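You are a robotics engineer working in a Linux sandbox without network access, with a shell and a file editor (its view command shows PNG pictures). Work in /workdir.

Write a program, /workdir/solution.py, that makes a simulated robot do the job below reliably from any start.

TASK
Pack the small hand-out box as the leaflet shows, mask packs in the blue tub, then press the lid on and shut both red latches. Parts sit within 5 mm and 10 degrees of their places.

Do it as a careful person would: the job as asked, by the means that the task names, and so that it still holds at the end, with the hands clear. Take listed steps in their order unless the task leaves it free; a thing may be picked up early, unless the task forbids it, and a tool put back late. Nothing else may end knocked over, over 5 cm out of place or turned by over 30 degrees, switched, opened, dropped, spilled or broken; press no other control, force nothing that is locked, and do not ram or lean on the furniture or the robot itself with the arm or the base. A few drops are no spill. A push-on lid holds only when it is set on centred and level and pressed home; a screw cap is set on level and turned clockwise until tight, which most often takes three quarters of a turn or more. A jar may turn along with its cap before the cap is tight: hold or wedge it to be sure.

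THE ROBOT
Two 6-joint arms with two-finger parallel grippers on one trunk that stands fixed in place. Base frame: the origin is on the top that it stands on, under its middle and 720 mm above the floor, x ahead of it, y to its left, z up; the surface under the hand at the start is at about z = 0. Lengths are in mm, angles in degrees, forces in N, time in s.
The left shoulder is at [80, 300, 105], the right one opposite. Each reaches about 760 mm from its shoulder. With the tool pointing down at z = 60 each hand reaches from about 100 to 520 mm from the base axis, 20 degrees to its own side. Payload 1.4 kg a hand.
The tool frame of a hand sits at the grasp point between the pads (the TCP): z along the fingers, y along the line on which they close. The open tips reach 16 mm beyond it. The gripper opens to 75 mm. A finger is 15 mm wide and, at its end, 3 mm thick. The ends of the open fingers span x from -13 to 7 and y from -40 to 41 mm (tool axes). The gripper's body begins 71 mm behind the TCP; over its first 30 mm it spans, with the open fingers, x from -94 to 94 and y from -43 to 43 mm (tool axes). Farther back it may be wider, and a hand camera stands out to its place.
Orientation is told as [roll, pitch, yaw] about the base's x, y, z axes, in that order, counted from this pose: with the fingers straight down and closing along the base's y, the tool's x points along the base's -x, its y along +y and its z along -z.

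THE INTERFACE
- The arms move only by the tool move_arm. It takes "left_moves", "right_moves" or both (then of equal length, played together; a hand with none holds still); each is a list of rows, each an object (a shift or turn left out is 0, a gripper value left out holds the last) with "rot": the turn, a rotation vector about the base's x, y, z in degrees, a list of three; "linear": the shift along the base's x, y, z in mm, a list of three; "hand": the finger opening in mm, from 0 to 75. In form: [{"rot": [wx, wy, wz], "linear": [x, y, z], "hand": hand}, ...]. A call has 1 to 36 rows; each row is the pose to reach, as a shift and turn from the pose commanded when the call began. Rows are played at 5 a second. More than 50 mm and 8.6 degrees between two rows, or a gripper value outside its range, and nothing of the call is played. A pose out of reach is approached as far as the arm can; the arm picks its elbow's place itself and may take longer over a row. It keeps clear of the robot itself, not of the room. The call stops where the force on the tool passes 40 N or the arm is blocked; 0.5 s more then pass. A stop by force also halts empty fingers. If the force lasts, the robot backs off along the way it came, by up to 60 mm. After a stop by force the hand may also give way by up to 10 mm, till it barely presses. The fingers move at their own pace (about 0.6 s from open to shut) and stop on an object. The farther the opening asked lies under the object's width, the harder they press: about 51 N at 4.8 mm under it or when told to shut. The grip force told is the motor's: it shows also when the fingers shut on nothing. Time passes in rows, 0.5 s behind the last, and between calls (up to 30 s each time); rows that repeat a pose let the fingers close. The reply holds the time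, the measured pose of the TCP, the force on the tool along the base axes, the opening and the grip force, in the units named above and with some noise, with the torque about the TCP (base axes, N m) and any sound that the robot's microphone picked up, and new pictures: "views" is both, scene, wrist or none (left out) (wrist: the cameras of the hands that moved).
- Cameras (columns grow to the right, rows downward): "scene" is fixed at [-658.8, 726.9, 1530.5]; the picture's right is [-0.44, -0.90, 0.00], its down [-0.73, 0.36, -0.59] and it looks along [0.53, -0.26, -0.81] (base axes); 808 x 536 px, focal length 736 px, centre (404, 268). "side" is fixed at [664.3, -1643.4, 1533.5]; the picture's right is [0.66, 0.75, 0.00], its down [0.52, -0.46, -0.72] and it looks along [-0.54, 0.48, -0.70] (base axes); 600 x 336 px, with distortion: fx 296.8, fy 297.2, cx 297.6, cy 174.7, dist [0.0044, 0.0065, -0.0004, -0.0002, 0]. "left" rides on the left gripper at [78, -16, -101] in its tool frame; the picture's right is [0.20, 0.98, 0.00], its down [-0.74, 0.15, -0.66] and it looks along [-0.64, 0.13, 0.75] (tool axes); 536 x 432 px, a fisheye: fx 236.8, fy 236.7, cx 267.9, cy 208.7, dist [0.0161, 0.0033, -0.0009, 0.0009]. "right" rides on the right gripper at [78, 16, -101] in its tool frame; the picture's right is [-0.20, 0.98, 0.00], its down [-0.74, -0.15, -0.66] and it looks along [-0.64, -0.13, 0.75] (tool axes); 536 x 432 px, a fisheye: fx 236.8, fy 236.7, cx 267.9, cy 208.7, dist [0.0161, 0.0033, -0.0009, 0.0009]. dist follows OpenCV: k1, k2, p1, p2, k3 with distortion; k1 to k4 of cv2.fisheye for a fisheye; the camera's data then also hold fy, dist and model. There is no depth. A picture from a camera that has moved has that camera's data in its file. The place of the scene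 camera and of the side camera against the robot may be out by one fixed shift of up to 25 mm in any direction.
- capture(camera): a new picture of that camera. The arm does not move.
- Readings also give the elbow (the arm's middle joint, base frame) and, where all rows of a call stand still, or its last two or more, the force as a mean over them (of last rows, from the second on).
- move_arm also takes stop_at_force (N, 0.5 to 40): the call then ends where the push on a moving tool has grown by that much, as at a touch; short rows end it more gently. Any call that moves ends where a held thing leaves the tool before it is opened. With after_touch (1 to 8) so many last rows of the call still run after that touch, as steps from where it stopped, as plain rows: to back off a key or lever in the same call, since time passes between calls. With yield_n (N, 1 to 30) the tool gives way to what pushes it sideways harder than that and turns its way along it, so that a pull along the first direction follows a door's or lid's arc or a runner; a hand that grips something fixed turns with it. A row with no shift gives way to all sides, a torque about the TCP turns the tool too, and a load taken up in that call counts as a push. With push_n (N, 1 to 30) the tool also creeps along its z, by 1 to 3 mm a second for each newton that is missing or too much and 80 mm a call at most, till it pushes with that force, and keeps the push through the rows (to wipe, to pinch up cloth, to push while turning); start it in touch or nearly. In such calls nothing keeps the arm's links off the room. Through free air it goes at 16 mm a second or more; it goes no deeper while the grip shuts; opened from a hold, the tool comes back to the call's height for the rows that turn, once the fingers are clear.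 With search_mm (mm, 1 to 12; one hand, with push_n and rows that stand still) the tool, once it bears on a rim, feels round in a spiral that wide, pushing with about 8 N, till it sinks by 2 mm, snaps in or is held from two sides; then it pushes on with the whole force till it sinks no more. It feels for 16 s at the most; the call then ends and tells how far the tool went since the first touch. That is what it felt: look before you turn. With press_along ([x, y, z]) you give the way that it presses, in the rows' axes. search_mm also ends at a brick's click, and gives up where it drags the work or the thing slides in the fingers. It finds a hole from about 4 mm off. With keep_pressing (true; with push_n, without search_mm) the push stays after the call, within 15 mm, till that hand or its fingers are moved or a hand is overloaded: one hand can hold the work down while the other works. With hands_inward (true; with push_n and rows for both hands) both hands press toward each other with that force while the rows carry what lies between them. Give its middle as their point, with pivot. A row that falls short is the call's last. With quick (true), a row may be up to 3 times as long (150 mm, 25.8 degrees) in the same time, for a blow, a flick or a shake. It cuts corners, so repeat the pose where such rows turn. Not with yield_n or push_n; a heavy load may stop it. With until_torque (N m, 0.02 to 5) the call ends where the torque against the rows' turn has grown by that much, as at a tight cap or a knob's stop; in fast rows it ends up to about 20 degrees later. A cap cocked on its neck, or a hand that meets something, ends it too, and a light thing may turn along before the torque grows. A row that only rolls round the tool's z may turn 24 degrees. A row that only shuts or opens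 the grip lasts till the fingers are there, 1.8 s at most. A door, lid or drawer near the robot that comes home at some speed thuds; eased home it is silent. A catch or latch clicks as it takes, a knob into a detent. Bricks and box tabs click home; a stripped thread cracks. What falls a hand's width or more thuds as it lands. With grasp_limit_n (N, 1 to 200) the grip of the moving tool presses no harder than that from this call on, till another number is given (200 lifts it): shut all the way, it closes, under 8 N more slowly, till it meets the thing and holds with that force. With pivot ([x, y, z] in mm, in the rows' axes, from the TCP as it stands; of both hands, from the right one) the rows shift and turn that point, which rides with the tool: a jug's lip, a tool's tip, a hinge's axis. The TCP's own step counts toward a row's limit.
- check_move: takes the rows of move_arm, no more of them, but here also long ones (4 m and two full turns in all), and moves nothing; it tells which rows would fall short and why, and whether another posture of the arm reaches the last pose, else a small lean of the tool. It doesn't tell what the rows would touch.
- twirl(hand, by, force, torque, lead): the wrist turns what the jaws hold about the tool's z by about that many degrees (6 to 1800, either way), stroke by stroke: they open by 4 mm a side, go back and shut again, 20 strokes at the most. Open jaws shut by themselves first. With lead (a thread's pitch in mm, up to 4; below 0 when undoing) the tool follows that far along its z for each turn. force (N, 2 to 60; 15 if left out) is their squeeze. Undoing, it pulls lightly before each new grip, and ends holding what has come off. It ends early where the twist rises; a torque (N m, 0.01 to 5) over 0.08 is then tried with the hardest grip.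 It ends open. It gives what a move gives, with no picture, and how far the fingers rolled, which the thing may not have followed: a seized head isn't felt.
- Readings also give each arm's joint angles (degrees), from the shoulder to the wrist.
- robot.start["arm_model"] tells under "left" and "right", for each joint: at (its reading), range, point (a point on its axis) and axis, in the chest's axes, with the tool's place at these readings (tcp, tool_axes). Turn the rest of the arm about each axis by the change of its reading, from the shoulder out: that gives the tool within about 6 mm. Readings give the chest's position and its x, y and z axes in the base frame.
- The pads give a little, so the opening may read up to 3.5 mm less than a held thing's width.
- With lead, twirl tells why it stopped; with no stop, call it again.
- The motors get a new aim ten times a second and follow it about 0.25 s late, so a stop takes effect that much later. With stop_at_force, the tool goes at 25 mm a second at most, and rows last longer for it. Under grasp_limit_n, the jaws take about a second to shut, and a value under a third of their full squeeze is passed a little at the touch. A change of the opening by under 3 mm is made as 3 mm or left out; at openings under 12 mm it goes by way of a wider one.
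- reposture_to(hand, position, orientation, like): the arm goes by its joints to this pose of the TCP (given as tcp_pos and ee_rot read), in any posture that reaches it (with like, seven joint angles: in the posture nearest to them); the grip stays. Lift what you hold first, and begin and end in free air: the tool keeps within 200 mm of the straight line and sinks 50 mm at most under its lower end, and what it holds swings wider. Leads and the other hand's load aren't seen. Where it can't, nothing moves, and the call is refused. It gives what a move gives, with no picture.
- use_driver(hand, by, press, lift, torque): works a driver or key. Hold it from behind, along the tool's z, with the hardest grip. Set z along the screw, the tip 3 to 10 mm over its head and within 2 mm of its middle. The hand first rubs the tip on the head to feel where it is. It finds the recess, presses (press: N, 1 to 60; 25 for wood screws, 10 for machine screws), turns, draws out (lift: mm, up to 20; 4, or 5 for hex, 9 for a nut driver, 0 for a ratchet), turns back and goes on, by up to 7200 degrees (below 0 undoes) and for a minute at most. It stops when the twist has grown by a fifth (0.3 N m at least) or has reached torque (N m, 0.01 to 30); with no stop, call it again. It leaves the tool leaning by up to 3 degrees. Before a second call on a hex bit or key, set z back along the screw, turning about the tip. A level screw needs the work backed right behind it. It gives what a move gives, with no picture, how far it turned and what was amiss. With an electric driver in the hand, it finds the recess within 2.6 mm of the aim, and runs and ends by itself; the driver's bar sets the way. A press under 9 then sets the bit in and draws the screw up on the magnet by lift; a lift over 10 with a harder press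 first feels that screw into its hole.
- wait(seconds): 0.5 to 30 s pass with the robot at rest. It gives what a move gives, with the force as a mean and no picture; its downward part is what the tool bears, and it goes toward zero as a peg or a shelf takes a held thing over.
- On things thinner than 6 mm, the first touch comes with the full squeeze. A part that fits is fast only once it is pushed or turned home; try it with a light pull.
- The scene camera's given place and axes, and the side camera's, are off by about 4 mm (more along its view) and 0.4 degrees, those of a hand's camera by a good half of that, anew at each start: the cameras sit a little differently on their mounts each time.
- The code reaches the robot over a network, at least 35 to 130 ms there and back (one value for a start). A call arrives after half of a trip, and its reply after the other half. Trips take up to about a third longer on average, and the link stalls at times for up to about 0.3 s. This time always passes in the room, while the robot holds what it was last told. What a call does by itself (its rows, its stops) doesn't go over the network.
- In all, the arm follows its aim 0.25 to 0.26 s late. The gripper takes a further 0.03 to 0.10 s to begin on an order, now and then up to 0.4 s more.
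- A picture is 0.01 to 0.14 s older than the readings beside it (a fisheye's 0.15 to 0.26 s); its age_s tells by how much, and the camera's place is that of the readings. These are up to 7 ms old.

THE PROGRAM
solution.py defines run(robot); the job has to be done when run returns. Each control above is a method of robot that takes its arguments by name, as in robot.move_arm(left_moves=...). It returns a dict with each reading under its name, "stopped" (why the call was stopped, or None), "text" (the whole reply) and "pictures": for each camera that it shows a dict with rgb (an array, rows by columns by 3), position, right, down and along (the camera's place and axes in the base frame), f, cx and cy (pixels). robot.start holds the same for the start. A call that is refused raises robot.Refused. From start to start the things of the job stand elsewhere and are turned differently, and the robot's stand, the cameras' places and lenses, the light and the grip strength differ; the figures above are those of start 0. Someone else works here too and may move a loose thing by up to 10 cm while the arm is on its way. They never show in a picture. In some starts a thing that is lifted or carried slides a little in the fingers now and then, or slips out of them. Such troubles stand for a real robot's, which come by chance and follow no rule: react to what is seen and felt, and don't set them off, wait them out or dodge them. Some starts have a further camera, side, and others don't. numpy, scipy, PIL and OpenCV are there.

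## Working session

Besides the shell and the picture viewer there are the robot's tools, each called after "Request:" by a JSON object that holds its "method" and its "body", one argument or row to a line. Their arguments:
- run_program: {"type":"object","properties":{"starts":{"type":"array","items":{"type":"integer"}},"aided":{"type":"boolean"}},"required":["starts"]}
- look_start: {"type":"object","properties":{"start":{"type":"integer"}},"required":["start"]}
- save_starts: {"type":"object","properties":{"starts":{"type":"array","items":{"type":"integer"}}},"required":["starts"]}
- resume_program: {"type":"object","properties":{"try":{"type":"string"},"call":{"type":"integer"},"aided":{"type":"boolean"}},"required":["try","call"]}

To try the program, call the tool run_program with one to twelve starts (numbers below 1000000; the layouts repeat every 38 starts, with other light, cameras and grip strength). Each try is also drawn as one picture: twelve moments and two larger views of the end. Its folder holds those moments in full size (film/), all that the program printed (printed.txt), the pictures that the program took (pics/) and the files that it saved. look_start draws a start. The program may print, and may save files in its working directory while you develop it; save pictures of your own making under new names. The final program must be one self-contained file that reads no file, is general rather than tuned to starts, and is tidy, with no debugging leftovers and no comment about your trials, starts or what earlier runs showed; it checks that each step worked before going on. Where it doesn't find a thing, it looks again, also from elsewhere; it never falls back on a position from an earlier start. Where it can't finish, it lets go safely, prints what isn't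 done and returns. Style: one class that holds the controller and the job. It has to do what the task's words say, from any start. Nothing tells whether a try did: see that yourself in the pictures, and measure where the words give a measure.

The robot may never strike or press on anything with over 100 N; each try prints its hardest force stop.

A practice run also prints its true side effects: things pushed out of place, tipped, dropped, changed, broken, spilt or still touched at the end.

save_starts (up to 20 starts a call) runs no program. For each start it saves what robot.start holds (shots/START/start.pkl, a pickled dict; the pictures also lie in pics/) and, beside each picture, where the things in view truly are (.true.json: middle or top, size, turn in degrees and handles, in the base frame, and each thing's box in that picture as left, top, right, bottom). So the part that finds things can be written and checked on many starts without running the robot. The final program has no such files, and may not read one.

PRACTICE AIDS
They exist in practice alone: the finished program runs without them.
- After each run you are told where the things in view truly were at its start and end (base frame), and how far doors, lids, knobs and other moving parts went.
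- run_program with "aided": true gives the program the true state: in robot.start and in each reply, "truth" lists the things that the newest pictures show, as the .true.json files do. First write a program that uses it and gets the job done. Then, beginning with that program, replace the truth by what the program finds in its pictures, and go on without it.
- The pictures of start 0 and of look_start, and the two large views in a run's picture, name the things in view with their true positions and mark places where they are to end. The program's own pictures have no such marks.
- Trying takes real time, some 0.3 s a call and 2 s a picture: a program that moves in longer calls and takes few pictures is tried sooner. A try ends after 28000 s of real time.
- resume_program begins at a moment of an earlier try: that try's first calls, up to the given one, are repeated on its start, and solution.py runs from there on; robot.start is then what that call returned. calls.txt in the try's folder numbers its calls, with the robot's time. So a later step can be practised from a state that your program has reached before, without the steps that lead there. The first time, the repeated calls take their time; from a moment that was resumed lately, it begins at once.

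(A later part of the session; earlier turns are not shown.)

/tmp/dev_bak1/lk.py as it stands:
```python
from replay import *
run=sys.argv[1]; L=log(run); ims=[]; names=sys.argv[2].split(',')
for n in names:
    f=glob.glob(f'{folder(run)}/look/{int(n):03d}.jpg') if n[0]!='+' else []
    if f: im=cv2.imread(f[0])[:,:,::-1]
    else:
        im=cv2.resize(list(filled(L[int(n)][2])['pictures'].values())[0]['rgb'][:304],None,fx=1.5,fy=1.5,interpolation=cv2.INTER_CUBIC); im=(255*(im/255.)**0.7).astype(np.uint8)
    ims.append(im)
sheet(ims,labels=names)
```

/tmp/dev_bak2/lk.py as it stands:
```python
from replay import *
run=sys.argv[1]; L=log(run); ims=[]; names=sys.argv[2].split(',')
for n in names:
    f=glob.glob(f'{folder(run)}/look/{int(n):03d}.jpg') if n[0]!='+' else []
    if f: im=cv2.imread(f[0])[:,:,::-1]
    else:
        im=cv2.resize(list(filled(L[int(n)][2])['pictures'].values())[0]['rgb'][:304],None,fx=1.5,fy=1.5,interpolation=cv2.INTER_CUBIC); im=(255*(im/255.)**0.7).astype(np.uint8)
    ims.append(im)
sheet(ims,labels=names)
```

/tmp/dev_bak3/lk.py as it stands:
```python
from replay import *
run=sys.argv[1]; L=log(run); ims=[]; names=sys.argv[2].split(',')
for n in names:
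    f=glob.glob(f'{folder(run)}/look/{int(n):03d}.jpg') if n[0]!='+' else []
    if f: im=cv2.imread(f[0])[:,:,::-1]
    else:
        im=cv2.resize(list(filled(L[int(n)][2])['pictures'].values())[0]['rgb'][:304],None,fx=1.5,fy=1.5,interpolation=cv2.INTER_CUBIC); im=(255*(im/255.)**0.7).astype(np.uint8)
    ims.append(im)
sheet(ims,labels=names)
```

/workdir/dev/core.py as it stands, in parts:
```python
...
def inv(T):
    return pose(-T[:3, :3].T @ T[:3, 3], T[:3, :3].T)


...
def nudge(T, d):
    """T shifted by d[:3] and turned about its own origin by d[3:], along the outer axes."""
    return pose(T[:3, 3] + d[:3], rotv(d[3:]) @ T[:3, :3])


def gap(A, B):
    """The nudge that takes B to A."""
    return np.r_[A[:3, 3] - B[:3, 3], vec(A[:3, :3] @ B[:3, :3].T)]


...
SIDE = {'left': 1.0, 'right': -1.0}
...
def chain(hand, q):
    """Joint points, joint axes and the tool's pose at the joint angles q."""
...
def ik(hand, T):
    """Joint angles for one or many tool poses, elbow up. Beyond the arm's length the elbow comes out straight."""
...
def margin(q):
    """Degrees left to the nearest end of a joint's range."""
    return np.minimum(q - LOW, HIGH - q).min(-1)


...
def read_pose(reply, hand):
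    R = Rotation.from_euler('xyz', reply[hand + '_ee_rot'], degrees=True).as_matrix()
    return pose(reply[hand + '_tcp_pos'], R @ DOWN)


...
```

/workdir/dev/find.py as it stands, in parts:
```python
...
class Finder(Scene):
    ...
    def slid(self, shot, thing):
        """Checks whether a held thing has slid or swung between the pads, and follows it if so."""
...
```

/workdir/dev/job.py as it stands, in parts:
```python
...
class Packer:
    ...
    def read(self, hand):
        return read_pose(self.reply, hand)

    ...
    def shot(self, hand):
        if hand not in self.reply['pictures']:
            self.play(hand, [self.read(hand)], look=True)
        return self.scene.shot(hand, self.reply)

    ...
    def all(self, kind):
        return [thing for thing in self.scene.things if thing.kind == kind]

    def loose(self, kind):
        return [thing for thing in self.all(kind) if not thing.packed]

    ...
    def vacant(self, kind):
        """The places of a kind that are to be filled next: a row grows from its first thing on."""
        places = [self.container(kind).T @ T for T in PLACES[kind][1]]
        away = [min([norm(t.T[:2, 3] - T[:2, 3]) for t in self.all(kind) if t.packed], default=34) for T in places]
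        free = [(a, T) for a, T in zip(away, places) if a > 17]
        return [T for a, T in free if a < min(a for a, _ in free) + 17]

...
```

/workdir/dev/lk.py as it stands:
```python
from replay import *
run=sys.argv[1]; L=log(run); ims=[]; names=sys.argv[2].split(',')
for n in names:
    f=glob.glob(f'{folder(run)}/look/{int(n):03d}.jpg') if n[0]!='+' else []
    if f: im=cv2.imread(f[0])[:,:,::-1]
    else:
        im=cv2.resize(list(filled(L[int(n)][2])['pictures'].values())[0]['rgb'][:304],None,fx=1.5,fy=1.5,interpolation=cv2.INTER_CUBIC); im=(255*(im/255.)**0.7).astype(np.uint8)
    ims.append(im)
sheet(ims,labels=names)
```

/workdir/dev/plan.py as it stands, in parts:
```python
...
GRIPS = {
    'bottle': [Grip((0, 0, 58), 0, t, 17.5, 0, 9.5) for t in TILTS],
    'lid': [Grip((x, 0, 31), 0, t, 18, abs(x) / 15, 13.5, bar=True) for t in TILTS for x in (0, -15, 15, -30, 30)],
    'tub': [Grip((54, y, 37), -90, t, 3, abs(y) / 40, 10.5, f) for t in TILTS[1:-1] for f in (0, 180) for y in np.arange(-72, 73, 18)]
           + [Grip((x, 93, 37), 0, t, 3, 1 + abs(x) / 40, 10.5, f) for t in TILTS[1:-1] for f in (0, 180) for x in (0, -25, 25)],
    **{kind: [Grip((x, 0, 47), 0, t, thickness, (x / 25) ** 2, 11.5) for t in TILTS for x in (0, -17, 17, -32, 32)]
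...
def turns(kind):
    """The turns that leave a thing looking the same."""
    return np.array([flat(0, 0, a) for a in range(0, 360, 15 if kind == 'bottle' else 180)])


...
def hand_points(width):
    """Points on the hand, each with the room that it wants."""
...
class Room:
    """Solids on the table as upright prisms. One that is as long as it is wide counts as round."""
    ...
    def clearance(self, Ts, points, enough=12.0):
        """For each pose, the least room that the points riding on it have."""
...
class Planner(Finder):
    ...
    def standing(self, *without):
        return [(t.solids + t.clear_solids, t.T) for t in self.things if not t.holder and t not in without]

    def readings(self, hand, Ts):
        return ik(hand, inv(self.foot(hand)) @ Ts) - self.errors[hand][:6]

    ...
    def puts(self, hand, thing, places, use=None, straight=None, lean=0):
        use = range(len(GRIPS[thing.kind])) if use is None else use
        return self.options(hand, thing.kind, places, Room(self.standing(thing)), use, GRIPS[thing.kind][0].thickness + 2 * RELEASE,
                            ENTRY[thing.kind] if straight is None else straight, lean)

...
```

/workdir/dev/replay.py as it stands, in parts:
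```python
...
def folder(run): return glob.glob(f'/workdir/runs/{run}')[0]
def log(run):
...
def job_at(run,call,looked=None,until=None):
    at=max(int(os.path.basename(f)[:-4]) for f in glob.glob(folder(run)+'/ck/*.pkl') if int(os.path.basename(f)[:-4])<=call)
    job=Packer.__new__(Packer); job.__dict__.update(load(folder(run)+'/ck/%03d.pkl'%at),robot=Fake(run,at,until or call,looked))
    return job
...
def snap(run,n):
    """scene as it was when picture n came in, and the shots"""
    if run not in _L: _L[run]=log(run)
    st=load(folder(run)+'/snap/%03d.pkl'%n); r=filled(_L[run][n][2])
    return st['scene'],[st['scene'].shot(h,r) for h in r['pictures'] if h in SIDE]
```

View /workdir/v/a.png

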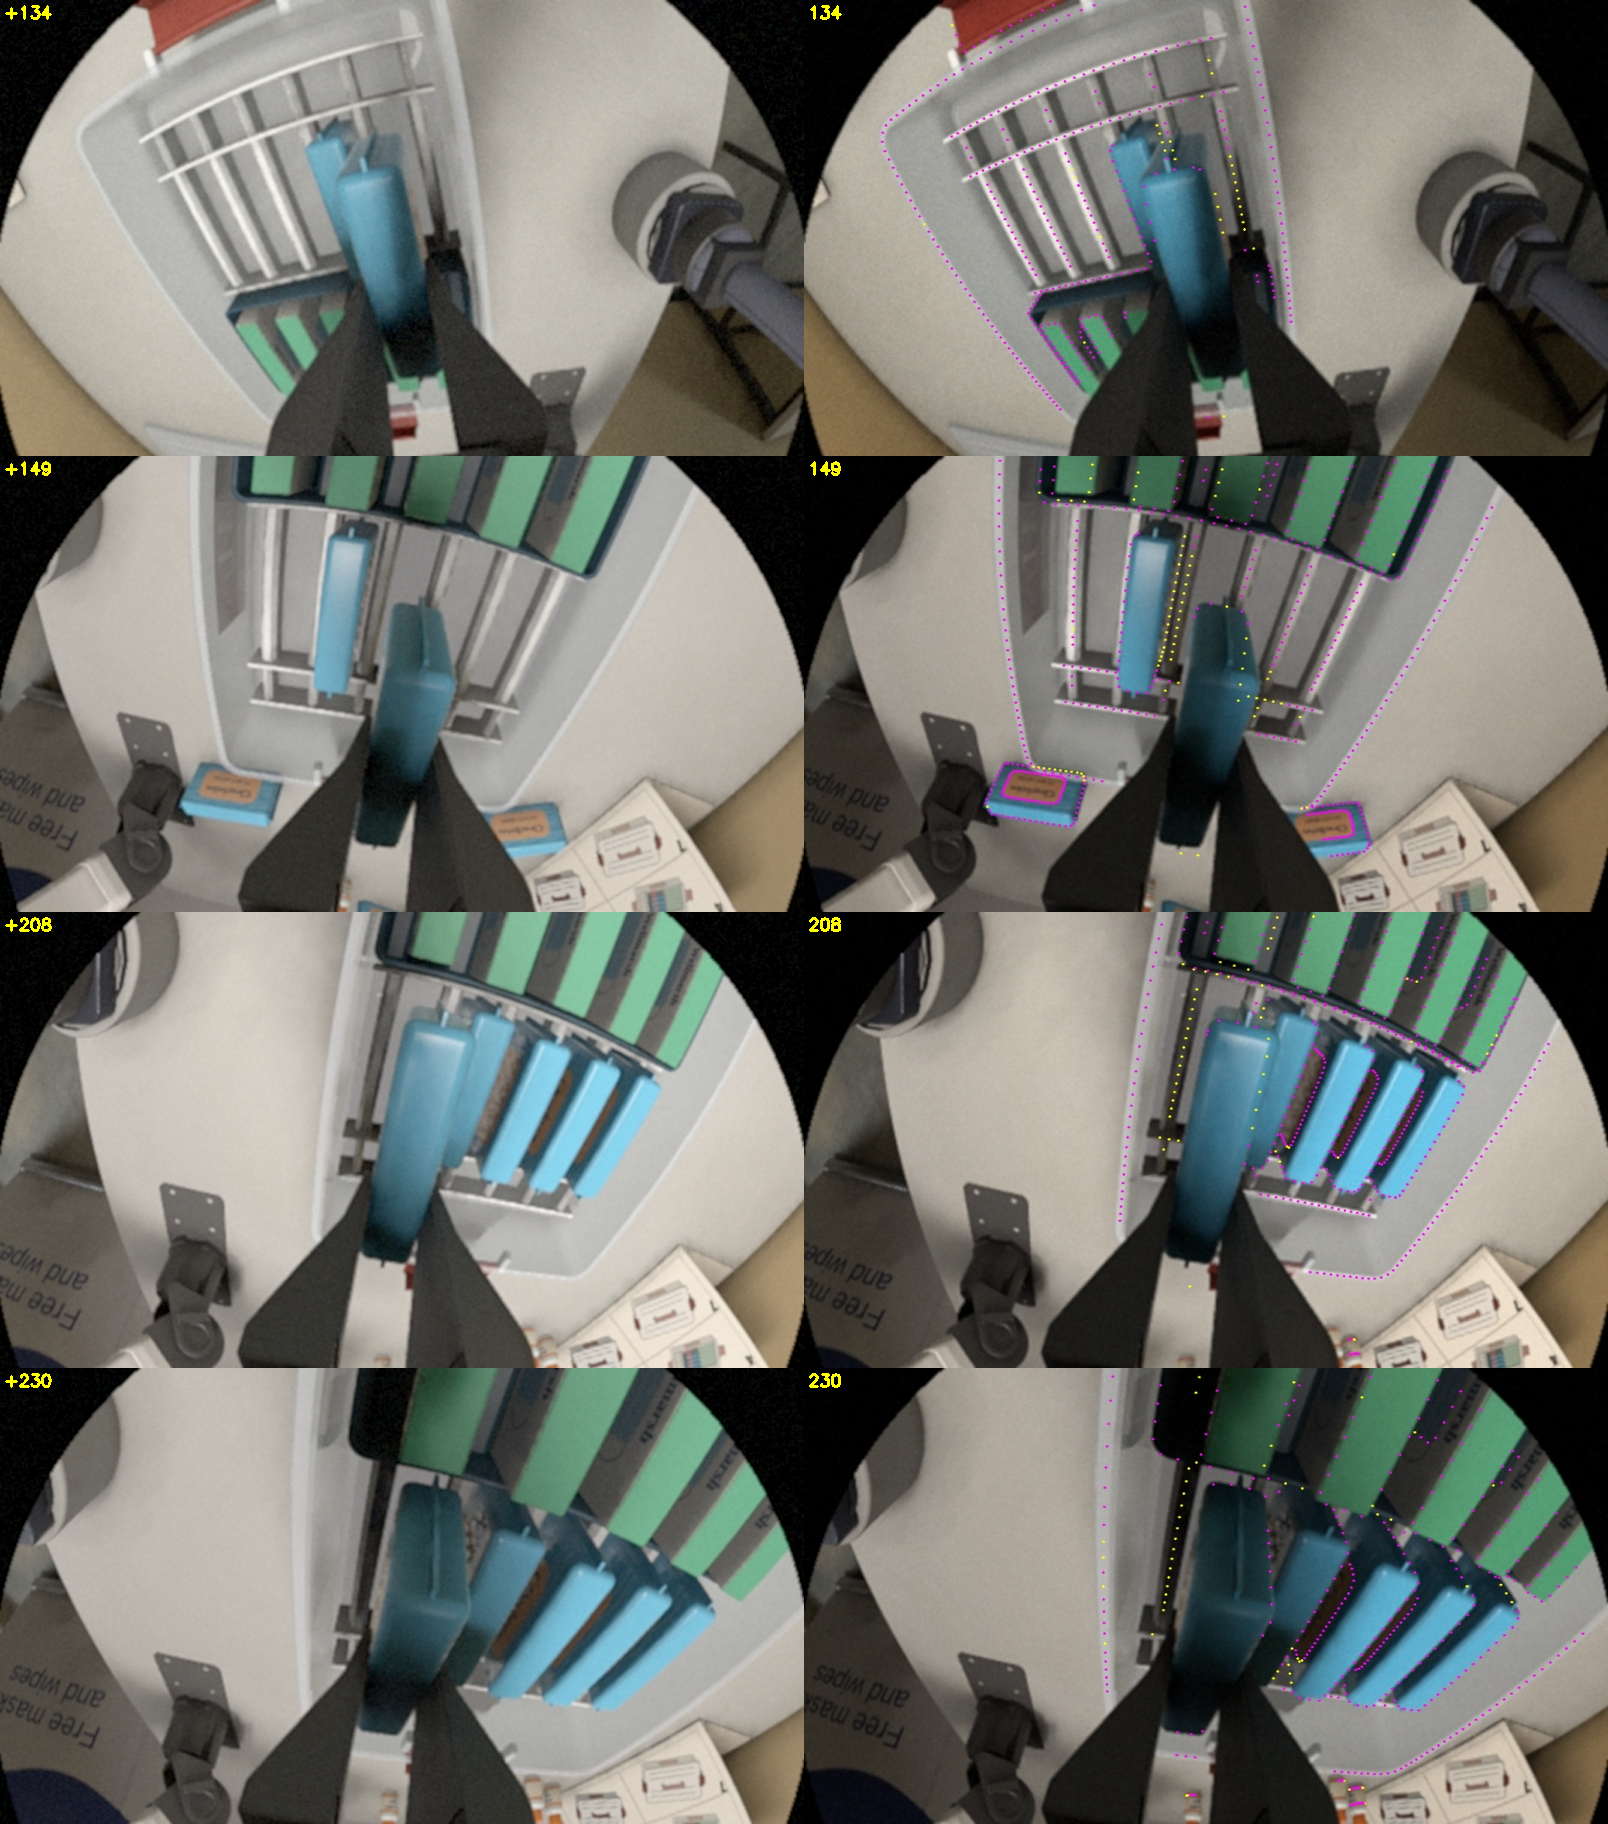

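```bash
cd /workdir/dev; sed -n '/^217 654/,/^239 /p' ../runs/022_start3/notes.txt | grep -v TEXT | cut -c1-170; echo; grep -h ERR ../runs/022_start9/notes.txt | grep wipes | cut -c1-110 | awk 'NR%2==0' | head -30;  python3 lk.py 022_start9 182,194,+313,313
```

```text
217 654 look [-0.   0.   0.2  0.  -0.  -0. ] bo0.69/195 wi0.56/27 
217 654 ==== wipes left 3.2 lean 0 at [ 0.  0. 47.] [126.4  39.3] -> [ 33.3 -68.    4. ] 
218 658 look [ 0.2 -0.1 -0.2  0.   0.   0. ] bo0.59/116 wi0.50/36 
219 661 look [ 0.1  0.1 -0.1 -0.  -0.  -0. ] tu0.55/67 ma0.55/114 
219 661    over [-0.5  0.1  0.6  0.2 -0.2  0.1]
220 663    line [-0.8 -0.4 -0.7 -0.2  0.2  0.2]
221 666    at [-0.1  0.8 -0.4 -0.2  0.1  0.4]
222 668 grip 20.4 29.7
223 671 look [-0.  0.  0. -0. -0.  0.] bo0.64/115 wi*0.70/19 
      ERR wipes [ 1.6  0.1 -0.8] 0.4 tilt 0 1 box [ 8.2 -2.2 -0.2] eye [-0.5 -0.1  0.8]
223 671    in hand [ 0.1 -0.2  1.3 -0.1  0.6 -0.6] 20.4 
223 671    slant 1.0 12
224 674 look [ 0.1  0.1  0.  -0.   0.  -0. ] bo0.56/107 wi*0.69/23 
      ERR wipes [1.2 1.  0.6] 0.6 tilt 9 10 box [ 8.2 -2.1 -0.2] eye [-0.7 -0.1  0.7]
224 674    in hand [ 1.2  0.3 -1.2  0.1  0.7  0.3] 20.4 
224 674    over [-1.8 11.2 40.6  2.9  0.7 -0.2]
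225 677    line [-1.1  1.9  0.6  0.3 -0.1 -0.3]
226 679    line [-0.2  1.9  2.   0.3 -0.1 -0.2]
227 681    line [ 0.7 -1.3 -0.3 -0.4  0.2 -0.1]
228 683    line [ 0.7 -2.9 -0.2 -0.8  0.  -0. ]
229 684 stop stopped in row 4 (left hand): the force on the tool changed by as much as was asked;  [ 0.7 -4.4 11.5 -1.3 -0.   0.1] [-1.4, 3.5, -2.4]
229 684    in [ 0.7 -5.8 25.4 -1.3 -0.1  0.2]
230 686 look [-0.   0.  -0.1 -0.   0.  -0. ] bo0.60/117 wi*0.93/32 
      ERR wipes [ 1.3  1.5 -1. ] -0.4 tilt 8 6 box [ 8.2 -2.5 -0.5] eye [-0.7 -0.1  0.7]
230 686    in hand [15.8  0.6 -5.9 -0.1 20.8  0.4] 20.4 SLID
230 686    fit [ 0.8  4.1 37. ] 7.5
230 686    slant 1.0 12
231 689 look [ 0.   0.1  0.1 -0.   0.1 -0. ] bo0.55/134 tu0.36/28 wi*0.76/30 
      ERR wipes [ 0.4  0.8 -1.3] 0.0 tilt 9 7 box [ 7.9 -2.9 -0.5] eye [-0.9 -0.1  0.4]
231 689    in hand [2.3 0.2 0.  0.  1.1 0.1] 20.4 
231 689    over [-0.8 10.9 36.6  2.7  0.3  0.5]
232 692    line [ 0.3 -2.4 -0.5 -0.5 -0.1 -0.3]
233 694    line [ 0.8 -2.1  1.6 -0.6  0.1 -0.3]
234 696    line [-1.4  0.5 -0.5  0.1  0.3 -0.3]
235 698    line [-1.5  0.5  0.6  0.2  0.2 -0.3]
236 700    in [-0.1  0.1 13.1 -0.1 -0.2 -0.1]
237 702    leant [ 2.1  0.1  0.5 -0.5 -0.4  0.5]
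238 705    level [ 0.2  1.4  1.1 -1.  -0.2 -0.2]
239 708 stop stopped in row 11 (left hand): the force on the tool changed by as much as was asked; [-0.2  0.4  3.5  0.4  0.2 -0.4] [-0.5, 0.0, 1.0]

      ERR wipes [0.5 0.1 0.7] 0.0 tilt 11 11 box [ 2.2 -2.8  0.2] eye [ 0.4 -0.1  0.9]
      ERR wipes [ 1.5 -0.1  6.7] -0.0 tilt 0 2 box [ 1.7 -2.2  0.2] eye [ 0.5 -0.1  0.9]
      ERR wipes [ 2.2 -1.   4.2] -0.6 tilt 1 0 box [ 1.6 -2.7  0.4] eye [ 0.5 -0.1  0.9]
      ERR wipes [ 1.  -0.7  4.5] -0.6 tilt 0 0 box [ 1.1 -1.9  0.4] eye [ 0.5 -0.1  0.9]
      ERR wipes [ 2.2 -0.7  4.1] -0.5 tilt 1 0 box [ 1.2 -1.9  0.5] eye [ 0.5 -0.1  0.9]
      ERR wipes [ 0.1 -0.5  4.1] 0.1 tilt 1 0 box [ 1.1 -2.1 -0.2] eye [ 0.5 -0.1  0.9]
      ERR wipes [-1.3  1.4  2.4] -0.1 tilt 0 1 box [ 1.7 -3.1 -0.2] eye [0.1 0.5 0.9]
      ERR wipes [-0.4  1.1  0.2] 0.1 tilt 11 11 box [ 2.1 -3.4 -0.2] eye [ 0.3 -0.1  0.9]
      ERR wipes [ 0.4 -0.4 -0.4] 0.0 tilt 1 1 box [ 1.5 -4.   0. ] eye [ 0.5 -0.4  0.8]
      ERR wipes [-1.5 -0.6  0.7] -0.2 tilt 2 0 box [ 1.9 -5.6  0.1] eye [ 0.5 -0.1  0.8]
      ERR wipes [ 2.4  1.1 -0.6] 0.5 tilt 6 5 box [ 1.8 -4.6 -0.3] eye [0.7 0.3 0.6]
      ERR wipes [0.9 0.  0.6] 0.2 tilt 1 0 box [ 1.8 -4.4 -0.1] eye [ 0.5 -0.1  0.9]
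      ERR wipes [-0.8  0.3 -0.4] -0.0 tilt 0 0 box [ 1.1 -3.5 -0.1] eye [ 0.5 -0.1  0.8]
      ERR wipes [0.1 0.4 0.5] 0.4 tilt 11 12 box [ 0.9 -4.  -0.2] eye [0.3 0.1 0.9]
      ERR wipes [0.4 0.5 2.4] 0.4 tilt 5 4 box [ 1.4 -3.8 -0.2] eye [ 0.5 -0.1  0.8]
      ERR wipes [1.7 1.4 0.9] 0.1 tilt 3 0 box [ 2.  -3.1 -0.2] eye [ 0.5 -0.1  0.9]
```

View /workdir/v/a.png

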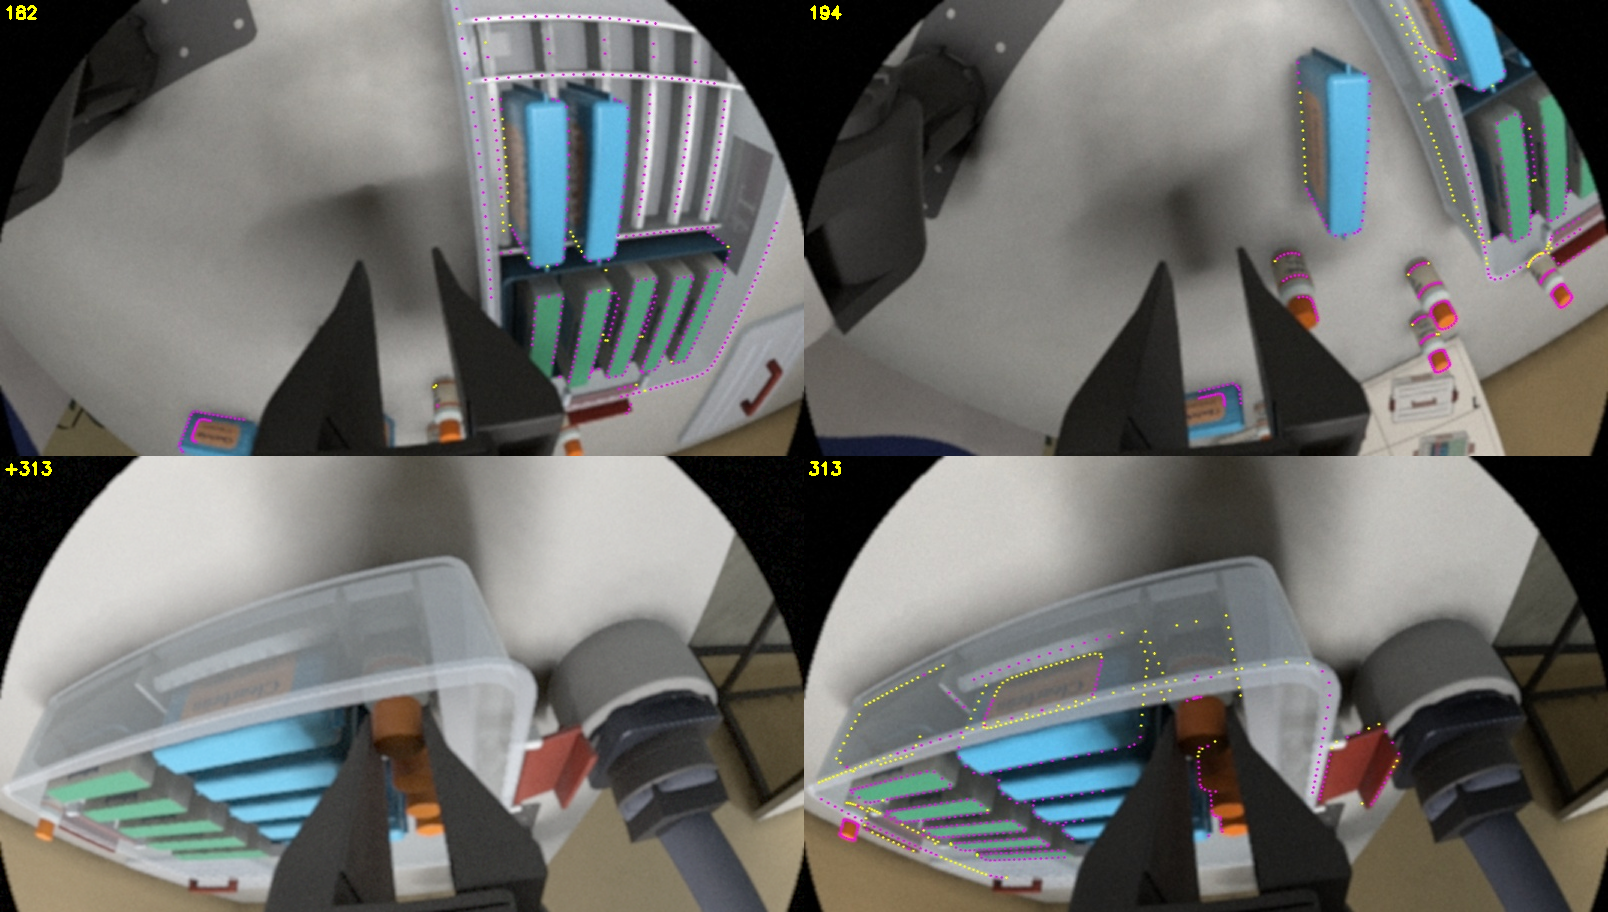

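```bash
cd /workdir/dev; cat > t24.py <<'EOF'
from replay import *
np.set_printoptions(precision=2,suppress=True,linewidth=220)
def calls(run):
    L=log(run); prev=None; out=[]
    for n in sorted(L):
        name,kw,r=L[n]
        if prev is not None and name=='move_arm':
            for h in SIDE:
                if h+'_moves' in kw:
                    T0=read_pose(prev,h); rows=np.array([np.r_[m['linear'],m['rot']] for m in kw[h+'_moves']])
                    Q=ik(h,np.array([T0]+[nudge(T0,d) for d in rows]))
                    q1=ik(h,read_pose(r,h))
                    pts,ax,tool=chain(h,q1)
                    F=np.array(r.get(h+'_mean force',r[h+'_ft_force'])); M=np.array(r[h+'_torque'])
                    tau=np.sum(np.cross(ax,tool[:3,3]-pts)/1000*F,1)+ax@M
                    out.append(dict(n=n,h=h,Q=Q,q1=q1,rows=rows,T0=T0,stop=bool(r['stopped'] or 'out of reach' in r['text']),tau=tau,kw=kw,T1=read_pose(r,h),width=r[h+'_width'],grip=r[h+'_gripper_force']))
        prev=r
    return out
if __name__=='__main__':
    for c in calls('022_start3'):
        if 20<=c['n']<=48 or 223<=c['n']<=239:
            print(c['n'],c['h'][0],'S' if c['stop'] else ' ','cmd',c['Q'][-1]-c['Q'][0],'short',c['Q'][-1]-c['q1'],'tau',c['tau'])
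EOF
python3 t24.py
```

```text
20 r   cmd [ -5.77 -12.57  -7.9   -0.53   4.19 -28.35] short [ 0.15 -0.65  0.55 -0.42  0.92 -1.02] tau [-0.11  0.12  0.33  0.02  0.07  0.01]
21 l   cmd [ 84.6   79.76 -61.99   0.81  -0.7  -76.62] short [ 0.18  1.11 -1.47  1.8   0.2   0.21] tau [-0.4   1.13  1.99  1.8  -0.05  0.39]
22 l   cmd [ 0.22  4.56 -1.39  1.57 -0.26 -0.06] short [ 0.22  0.37 -0.5   1.46  0.16  0.03] tau [-0.07 -0.41 -0.11  0.09  0.06  0.1 ]
23 l   cmd [ 0.17 -0.07  1.69 -0.06  0.06 -0.01] short [-0.12 -0.14 -0.72 -0.17  0.04 -0.02] tau [-0.34  0.64  0.73  0.43  0.02  0.15]
24 l   cmd [-0.12 -0.3   0.03 -0.76  0.04 -0.02] short [-0.01 -0.27  0.21 -0.69 -0.03  0.18] tau [ 0.27 -0.69 -1.82 -1.96 -0.01 -0.27]
25 l S cmd [ 0.02 -1.38  7.62 -7.06 -0.03  0.21] short [-0.14  1.42  0.61 -2.54 -0.84  0.2 ] tau [ 0.63 -1.76 -0.64  0.41 -0.1   0.08]
26 l S cmd [-0.14  1.42  0.61 -2.54 -0.84  0.2 ] short [-0.14  1.67  0.14 -2.13 -0.9   0.1 ] tau [ 1.   -3.25 -3.03 -1.48  0.03 -0.25]
27 l S cmd [-0.14  1.67  0.14 -2.13 -0.9   0.1 ] short [ 0.05  1.49  0.56 -2.43 -0.36  0.15] tau [ 0.54 -1.88 -0.77  0.32 -0.02  0.05]
28 l   cmd [ 0.01  2.76 -7.6   4.53 -0.36  0.12] short [ 0.29  0.29 -0.61  0.98  0.94  0.08] tau [-0.07  1.25  2.26  2.07 -0.11  0.38]
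29 l   cmd [ 0.41 -3.07 -3.62  3.42  1.38  0.22] short [ 0.24  0.37 -1.56  2.26  1.05  0.26] tau [ 0.25 -0.51 -1.45 -1.66 -0.04 -0.3 ]
30 l   cmd [ 0.11  4.63 -1.86  2.16  0.78  0.15] short [-0.05  0.4   0.14  2.49 -0.18  0.1 ] tau [-0.56  1.43  2.21  1.85 -0.09  0.38]
31 l   cmd [ 0.07 -0.6   3.53  0.29 -0.11  0.18] short [-0.1  -0.12 -0.09 -0.19 -0.09 -0.1 ] tau [-0.33  1.58  2.24  1.69 -0.12  0.35]
32 l S cmd [-0.07 -1.4   8.08 -7.15 -0.09 -0.07] short [-0.18  0.44  2.1  -5.03 -1.4  -0.11] tau [-0.15  0.54  1.76  1.8  -0.03  0.33]
33 l S cmd [-0.18  0.44  2.1  -5.03 -1.4  -0.11] short [-0.18  0.77  1.54 -4.49 -1.38 -0.11] tau [ 0.2  -0.6   0.35  0.84 -0.02  0.16]
34 l S cmd [-0.18  0.77  1.54 -4.49 -1.38 -0.11] short [-0.2   0.63  1.73 -4.56 -1.48 -0.13] tau [-0.24  0.71  1.84  1.77 -0.08  0.33]
35 l   cmd [-0.23  1.91 -6.44  2.4  -1.48 -0.16] short [-0.09 -0.5   0.81  0.38 -0.29 -0.19] tau [-0.2   0.93  1.79  1.7  -0.06  0.33]
36 l   cmd [ 0.03 -3.84 -2.26  2.85  0.15 -0.06] short [ 0.03 -0.12 -0.45  2.28  0.05 -0.01] tau [ 0.41 -0.72 -1.82 -2.06 -0.02 -0.32]
37 l   cmd [-0.42  2.07  3.09  0.49 -0.38 -0.93] short [-0.09  0.72 -0.83  0.35 -0.   -0.47] tau [-0.03  0.31  0.75  0.64 -0.05  0.18]
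38 l   cmd [-0.17  0.33  1.41 -1.56 -0.08 -0.5 ] short [ 0.06 -0.1   0.18 -1.65 -0.02 -0.14] tau [ 0.29 -0.88 -0.79 -0.42 -0.02 -0.01]
39 l   cmd [ 0.07 -0.23  0.88 -2.21 -0.02 -0.13] short [ 0.06 -0.4  -0.14 -1.32  0.08  0.36] tau [ 0.76 -0.78 -1.95 -1.93 -0.13 -0.28]
40 l   cmd [ 0.06 -0.52  0.53 -1.88  0.08  0.37] short [ 0.01 -0.38  0.78 -0.52  0.05  0.38] tau [ 0.17 -0.02 -0.66 -0.83 -0.04 -0.13]
41 l   cmd [ 0.04 -1.15  7.07 -6.09  0.05  0.41] short [-0.12  0.07 -0.39  0.33 -0.    0.35] tau [ 0.45 -0.4  -1.89 -1.99 -0.07 -0.37]
42 l   cmd [0. 0. 0. 0. 0. 0.] short [ 0.04  0.51 -0.38  0.45  0.25 -0.2 ] tau [ 0.18 -0.45 -1.12 -1.02  0.02 -0.21]
43 l   cmd [ 12.06 -28.43  24.3    4.24   0.65 128.45] short [ 0.08 -0.2   0.29  0.43  0.13  0.46] tau [ 0.13  0.56  1.15  0.67  0.04 -0.16]
44 l   cmd [ 1.21  0.76  6.25 -5.02  1.    1.76] short [ 0.18  0.31 -0.16 -0.44  0.07 -0.02] tau [-0.14 -0.22 -0.18  0.01  0.01 -0.05]
45 l   cmd [ 0.34  0.62  1.02 -1.74  0.17 -0.02] short [ 0.05 -0.28  0.51 -0.68  0.15 -0.21] tau [-0.35  0.37  0.99  0.72  0.18 -0.17]
46 l   cmd [ 0.08  0.01  4.41 -4.91  0.15 -0.19] short [-0.18 -0.17 -0.07  0.25  0.13 -0.33] tau [-0.16 -0.    0.08  0.07  0.04 -0.04]
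47 l S cmd [-0.13  1.29  6.61 -7.95  0.13 -0.28] short [ 0.05  0.53  0.86 -1.44  0.13 -0.2 ] tau [ 0.11  0.55  1.67  1.16 -0.01 -0.23]
48 l S cmd [ 0.05  0.53  0.86 -1.44  0.13 -0.2 ] short [-0.07  0.39  1.03 -1.47  0.13 -0.22] tau [ 0.15  0.61  1.63  1.09  0.01 -0.18]
223 l   cmd [-11.62  21.68 -50.52  28.83   0.26  -6.83] short [-0.13 -0.19 -0.17  0.57  0.19 -0.27] tau [ 0.12  0.4   0.73  0.52 -0.08  0.08]
224 l   cmd [ -2.23 -15.1   29.09 -25.81  -3.48  -2.29] short [ 0.12 -0.33  0.74 -2.47 -0.42  0.02] tau [ 0.3  -1.13 -1.82 -0.79 -0.06 -0.02]
225 l   cmd [ 0.13 -0.83  2.98 -5.14 -0.4   0.52] short [-0.13  0.26 -0.19 -0.32 -0.12  0.22] tau [-0.05 -1.98 -2.22 -0.49  0.08 -0.01]
226 l   cmd [-0.12  0.29  0.23 -0.77 -0.12  0.23] short [ 0.01  0.21  0.2  -0.66 -0.12  0.25] tau [ 0.31 -1.79 -0.68  0.87 -0.09  0.1 ]
227 l   cmd [ 0.01  0.24  0.61 -1.11 -0.11  0.26] short [ 0.17 -0.02 -0.07  0.42  0.36  0.16] tau [ 0.16 -0.77  0.13  0.97  0.01  0.08]
228 l   cmd [ 0.18  0.01  0.34 -0.02  0.36  0.17] short [ 0.08  0.05 -0.15  0.86  0.35  0.03] tau [ 0.04 -0.91  0.15  0.97  0.04  0.01]
229 l S cmd [ 0.11  0.36  2.41 -2.03  0.35  0.06] short [ 0.05  0.42  1.92 -1.1   0.41 -0.23] tau [-0.01  0.84  1.63  0.95  0.01  0.05]
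230 l   cmd [0. 0. 0. 0. 0. 0.] short [ 0.03 -0.04  0.08 -0.16  0.08  0.04] tau [-0.04  0.86  1.49  0.81  0.01  0.05]
231 l   cmd [ -3.33 -17.21  21.52 -22.8   -7.07  -0.37] short [ 0.02  0.17  0.12 -1.69 -1.01 -0.18] tau [-0.   -1.16 -1.63 -0.59  0.03 -0.02]
232 l   cmd [ 0.03 -0.07  2.05 -4.59 -1.03  0.13] short [-0.04 -0.2  -0.1   0.73  0.24  0.17] tau [ 0.11 -0.22 -0.75 -0.46 -0.04  0.01]
233 l   cmd [-0.03 -0.11  0.28  0.26  0.25  0.18] short [ 0.19 -0.09  0.25  0.29  0.54  0.26] tau [-0.15  0.28  0.11 -0.06  0.1   0.01]
234 l   cmd [ 0.2   0.    0.62 -0.18  0.55  0.27] short [ 0.   -0.01 -0.02 -0.24  0.39  0.13] tau [-0.27 -0.28 -0.83 -0.5   0.12 -0.05]
235 l   cmd [ 0.01  0.09  0.35 -0.71  0.4   0.14] short [-0.13  0.02  0.24 -0.57  0.15  0.12] tau [-0.24 -0.32 -0.07  0.12  0.06 -0.02]
236 l   cmd [-0.1   0.74  2.58 -3.64  0.17  0.15] short [-0.11  0.16 -0.45  0.48 -0.14  0.09] tau [-0.28 -0.31 -0.8  -0.46  0.08 -0.08]
237 l   cmd [-0.65 -1.51  0.93  0.88 -0.44 -0.37] short [-0.03 -0.22  0.06  0.88 -0.35 -0.37] tau [-0.01  0.11 -0.81 -0.75  0.03 -0.03]
238 l   cmd [  2.75  11.39 -13.96  14.56   4.39   0.08] short [ 0.11  0.6  -0.67  1.05  0.33  0.19] tau [-0.12  0.61  1.4   0.8   0.03 -0.01]
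239 l S cmd [ 0.34  2.37  1.68 -3.12  0.41  0.4 ] short [ 0.08 -0.08  1.08 -1.51  0.28  0.39] tau [-0.23 -1.83 -1.3  -0.12  0.03 -0.01]
```

```bash
cd /workdir/dev; cat > t25.py <<'EOF'
from t24 import *
def predict(C,j,d,mode):
    s=0; out=[]
    for c in C:
        Q=c['Q'][:,j]; s0=s; x=s
        for step in np.diff(Q): x=np.clip(x+step,-d,d)
        short=Q[-1]-c['q1'][j]
        small=np.abs(c['rows'][:,:3]).max()<70 and np.abs(c['rows'][:,3:]).max()<20 and np.abs(c['rows']).max()>0.01
        gentle='stop_at_force' in c['kw']
        if not c['stop'] and small and gentle: out.append((short,x-s0,Q[-1]-Q[0],c['n']))
        if c['stop']: s=0
        elif mode==0: s=x
        else:
            s=np.clip(s0+short,-d,d) if small else x*mode
    return np.array(out)
if __name__=='__main__':
  for run in ('022_start3','022_start9','020_start3','019_start11'):
    C0=calls(run)
    for h in SIDE:
        C=[c for c in C0 if c['h']==h]
        txt=[]
        for j in range(6):
            best=min(((np.std(o[:,0]-o[:,1]),d,m) for d in np.arange(0,2.6,0.1) for m in (0,1,0.5) for o in [predict(C,j,d,m)]))
            o=predict(C,j,0,0)
            txt.append('J%d %.2f>%.2f d%.1f m%.1f'%(j+1,np.sqrt(np.mean(o[:,0]**2)),*best))
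        print(run,h,len(o),' | '.join(txt))
EOF
python3 t25.py
```

```text
022_start3 left 57 J1 0.12>0.12 d0.0 m0.0 | J2 0.26>0.19 d0.2 m0.5 | J3 0.35>0.32 d0.2 m1.0 | J4 0.53>0.38 d1.1 m0.0 | J5 0.19>0.13 d0.5 m0.5 | J6 0.20>0.16 d0.3 m0.0
022_start3 right 53 J1 0.16>0.12 d0.1 m0.5 | J2 0.27>0.19 d0.2 m0.0 | J3 0.29>0.27 d0.1 m0.5 | J4 0.34>0.31 d0.2 m0.0 | J5 0.37>0.21 d0.5 m0.0 | J6 0.36>0.17 d0.5 m0.0
022_start9 left 35 J1 0.12>0.11 d0.1 m0.5 | J2 0.35>0.20 d0.3 m0.0 | J3 0.34>0.33 d0.2 m0.0 | J4 0.27>0.25 d0.1 m0.0 | J5 0.21>0.12 d0.4 m0.0 | J6 0.28>0.15 d0.4 m0.0
022_start9 right 84 J1 0.25>0.22 d0.2 m0.0 | J2 0.42>0.35 d0.3 m0.0 | J3 0.46>0.43 d0.2 m1.0 | J4 0.45>0.42 d0.2 m1.0 | J5 0.37>0.19 d0.6 m0.0 | J6 0.64>0.45 d0.7 m0.0
020_start3 left 37 J1 0.10>0.10 d0.0 m0.0 | J2 0.23>0.21 d0.1 m0.0 | J3 0.39>0.36 d0.1 m0.5 | J4 0.55>0.27 d2.0 m0.0 | J5 0.17>0.12 d0.6 m1.0 | J6 0.28>0.12 d0.5 m1.0
020_start3 right 20 J1 0.08>0.07 d0.1 m0.5 | J2 0.26>0.17 d0.2 m0.5 | J3 0.23>0.19 d0.1 m0.5 | J4 0.34>0.20 d0.5 m0.5 | J5 0.32>0.12 d0.7 m1.0 | J6 0.19>0.11 d0.3 m0.0
019_start11 left 25 J1 0.21>0.21 d0.0 m0.0 | J2 0.25>0.22 d0.1 m0.0 | J3 0.46>0.40 d0.4 m0.5 | J4 0.38>0.31 d0.3 m1.0 | J5 0.22>0.15 d0.4 m0.0 | J6 0.22>0.18 d0.7 m0.0
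019_start11 right 13 J1 0.10>0.09 d0.0 m0.0 | J2 0.40>0.28 d0.2 m0.0 | J3 0.39>0.27 d0.3 m1.0 | J4 0.39>0.23 d0.3 m0.5 | J5 0.14>0.10 d0.3 m0.0 | J6 0.22>0.14 d1.2 m0.0
```

```bash
cd /workdir/dev; cat > t26.py <<'EOF'
from t24 import *
for c in calls('022_start9'):
    if 314<=c['n']<=329: print(c['n'],c['h'][0],len(c['Q']),'q0',c['Q'][0],'row2',c['Q'][min(2,len(c['Q'])-1)],'end',c['Q'][-1])
job=job_at('022_start9',182); sc=job.scene
box=job.all('box')[0]
for t in job.all('wipes'):
    if t.packed: print(gap(inv(box.T)@t.T,np.eye(4)))
pl=job.vacant('wipes'); th=job.loose('wipes')[0]
for h in SIDE:
    print(h,sc.puts(h,th,pl)[0].min())
    Ts=np.array([pl[0]@S@g.G for g in GRIPS['wipes'] for S in turns('wipes')])
    q=sc.readings(h,Ts); print(np.sort(margin(q))[-3:], Room(sc.standing(th)).clearance(Ts,hand_points(27)).max())
EOF
python3 t26.py
```

```text
314 r 12 q0 [ 71.46 -13.6  128.23  45.54  84.23 -17.97] row2 [ 71.42 -14.37 123.33  51.26  84.22 -18.01] end [ 60.48 -31.25 121.42  74.29  75.28 -44.06]
315 r 22 q0 [ 60.66 -31.42 121.49  73.83  75.82 -43.4 ] row2 [ 57.93 -33.73 123.89  72.15  72.86 -45.45] end [   2.14  -24.66  151.53   83.72   24.05 -123.93]
316 r 8 q0 [   4.86  -27.31  151.02   80.93   25.12 -117.25] row2 [   4.33  -26.64  151.27   81.07   25.01 -118.54] end [   2.76  -24.52  152.01   81.44   24.72 -122.43]
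317 r 10 q0 [   5.06  -27.57  152.15   79.35   24.16 -117.12] row2 [   4.71  -26.8   152.6    78.9    24.24 -117.94] end [   2.77  -21.99  154.96   75.9    24.72 -122.41]
318 r 9 q0 [   4.73  -25.43  153.93   76.6    24.09 -117.84] row2 [   4.36  -24.8   154.13   76.5    24.2  -118.72] end [   2.77  -21.99  154.96   75.9    24.72 -122.41]
319 r 3 q0 [   4.67  -24.79  155.3    73.46   23.99 -117.95] row2 [   4.67  -24.79  155.3    73.46   23.99 -117.95] end [   4.67  -24.79  155.3    73.46   23.99 -117.95]
320 r 12 q0 [   4.89  -25.03  155.44   72.94   23.88 -117.15] row2 [   4.87  -28.28  150.75   80.97   23.89 -117.18] end [   9.13  -15.37  124.28   84.72   22.51 -106.68]
321 r 25 q0 [   4.89  -25.05  155.42   72.97   23.88 -117.15] row2 [   4.87  -28.38  150.51   81.31   23.89 -117.18] end [50.76  7.09 87.3  84.35 90.48 -0.57]
322 r 5 q0 [   4.59  -29.69  145.93   87.36   23.57 -117.64] row2 [   4.57  -30.76  140.9    93.51   23.57 -117.67] end [   4.56  -31.08  136.96   97.83   23.58 -117.7 ]
323 r 23 q0 [   5.58  -30.11  144.24   87.79   23.4  -116.5 ] row2 [   5.57  -30.96  138.51   94.44   23.41 -116.54] end [50.76  7.09 87.3  84.35 90.48 -0.57]
324 r 5 q0 [   6.62  -31.81  142.54   88.18   23.05 -113.15] row2 [   6.61  -32.17  138.8    92.34   23.05 -113.18] end [   6.6   -32.23  135.91   95.33   23.06 -113.2 ]
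325 r 22 q0 [   7.67  -32.78  141.45   87.92   22.69 -110.06] row2 [   8.38  -32.17  136.21   92.58   23.93 -108.44] end [50.76  7.09 87.3  84.35 90.48 -0.57]
326 r 5 q0 [   9.13  -34.01  139.54   87.78   22.54 -106.51] row2 [   9.11  -33.96  135.63   91.71   22.54 -106.55] end [   9.1   -33.74  132.62   94.55   22.55 -106.58]
327 r 28 q0 [   9.93  -35.03  138.52   87.3    22.51 -103.9 ] row2 [   5.99  -27.7   131.18   89.79   26.72 -109.6 ] end [-26.23 -33.   103.3   82.64  91.82   0.16]
328 r 5 q0 [   7.85  -29.87  133.22   87.64   24.22 -105.57] row2 [   7.84  -29.67  129.23   91.48   24.23 -105.6 ] end [   7.83  -29.36  126.15   94.29   24.23 -105.62]
329 r 22 q0 [   8.17  -30.46  132.48   87.63   24.35 -105.21] row2 [  5.78 -30.45 130.51  87.78  28.91 -98.75] end [-26.23 -33.   103.3   82.64  91.82   0.16]
[ 31.05  67.95   4.32   1.41  -0.52 179.22]
[ 31.    29.24   5.93   0.49   9.52 179.72]
left inf
[44.64 46.98 49.04] -0.4475168962051228
right inf
[42.23 43.19 45.45] -0.4475168962051228
```

```bash
cd /workdir/dev; cat > t27.py <<'EOF'
from replay import *
from multiprocessing import Pool
def one(run):
    L=log(run); out=[]
    notes=open(folder(run)+'/notes.txt').read().split('\n')
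    for i,l in enumerate(notes):
        if 'in hand' in l and ('ERR wipes' in notes[i-1] or 'ERR bottle' in notes[i-1]):
            n=int(l.split()[0])
            try: sc,(shot,)=snap(run,n)
            except Exception as e: continue
            th=[t for t in sc.things if t.holder][0]
            sc.slid(shot,th)
            ev=np.array(shot.tried); k=np.argmax(ev[:,0]); near=ev[np.abs(ev[:,1])<6,0].max()
            far=ev[np.abs(ev[:,1])>=8]; kf=np.argmax(far[:,0])
            if far[kf,0]-near>-2 or 'SLID' in l: out.append('%s %d %s near %d far %d at %d | %s'%(run,n,th.kind,near,far[kf,0],far[kf,1],notes[i-1].strip()[4:60]))
    return out
with Pool(2) as p:
    for o in p.map(one,['020_start3','019_start11','022_start3','022_start9','020_start9']): print('\n'.join(o))
EOF
python3 t27.py
```

```text
020_start3 155 wipes near 8 far -3 at -14 | wipes [ 0.6  0.8 -0.9] 0.4 tilt 2 1 box [ 0.8 -0.4  0.1]
020_start3 161 wipes near -2 far -1 at -24 | wipes [ 2.4  0.1 -0.7] -0.1 tilt 6 9 box [4.7 2.6 0.7] e
020_start3 168 wipes near -1 far 5 at -39 | wipes [-1.6  0.8  2.8] 1.5 tilt 39 29 box [4.3 1.5 0.6] 
019_start11 176 wipes near 3 far 3 at 11 | wipes [ 0.4  1.5 -1.6] 0.6 tilt 9 12 box [-0.1  0.4 -0. 
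019_start11 183 wipes near 4 far 3 at 12 | wipes [-1.1  0.8 -3. ] 0.8 tilt 3 10 box [ 0.3  0.8 -0. 
022_start3 134 wipes near -9 far -3 at -23 | wipes [-6.8  1.2 10.5] 0.6 tilt 23 2 box [ 6.1 -1.2 -0.2
022_start3 136 wipes near 4 far 4 at -8 | wipes [-8.7  3.2 12.7] -0.0 tilt 30 2 box [ 6.3 -1.2 -0.
022_start3 149 wipes near -5 far -4 at -48 | wipes [ 3.9  0.3 -1.6] -0.4 tilt 48 1 box [ 6.9 -1.4 -0.
022_start3 208 wipes near -3 far -3 at -23 | wipes [ 8.9 -0.5  3.5] -0.8 tilt 27 6 box [ 8.4 -1.4 -0.
022_start3 209 wipes near 3 far 5 at 21 | wipes [ 2.6 -0.3 -1.7] -0.2 tilt 2 4 box [ 6.3 -0.4 -0.2
022_start3 230 wipes near -1 far 6 at 22 | wipes [ 1.3  1.5 -1. ] -0.4 tilt 8 6 box [ 8.2 -2.5 -0.5
022_start3 276 bottle near 4 far 4 at -41 | bottle [1.2 1.6 1.8] 1.3 tilt 1 1 box [ 7.5 -0.1 -0.1] e
022_start3 288 bottle near 6 far 2 at -8 | bottle [ 1.   4.9 -2.3] -24.3 tilt 5 1 box [ 9.2 -2.6 -0
022_start9 129 wipes near 3 far 2 at -32 | wipes [ 1.5 -0.1  6.7] -0.0 tilt 0 2 box [ 1.7 -2.2  0.2
022_start9 130 wipes near 3 far 2 at -32 | wipes [ 1.  -1.   4.6] -0.9 tilt 9 8 box [ 1.8 -2.4  0.1
022_start9 212 wipes near 10 far 0 at 11 | wipes [ 2.4  1.1 -0.6] 0.5 tilt 6 5 box [ 1.8 -4.6 -0.3]
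022_start9 313 bottle near -2 far 1 at -48 | bottle [ -1.2 -15.3   9.4] 17.1 tilt 49 2 box [ 0.7 -4.6
022_start9 314 bottle near 5 far 8 at 48 | bottle [-1.3  2.2  0.4] 17.6 tilt 2 1 box [ 0.9 -4.1 -0.
```

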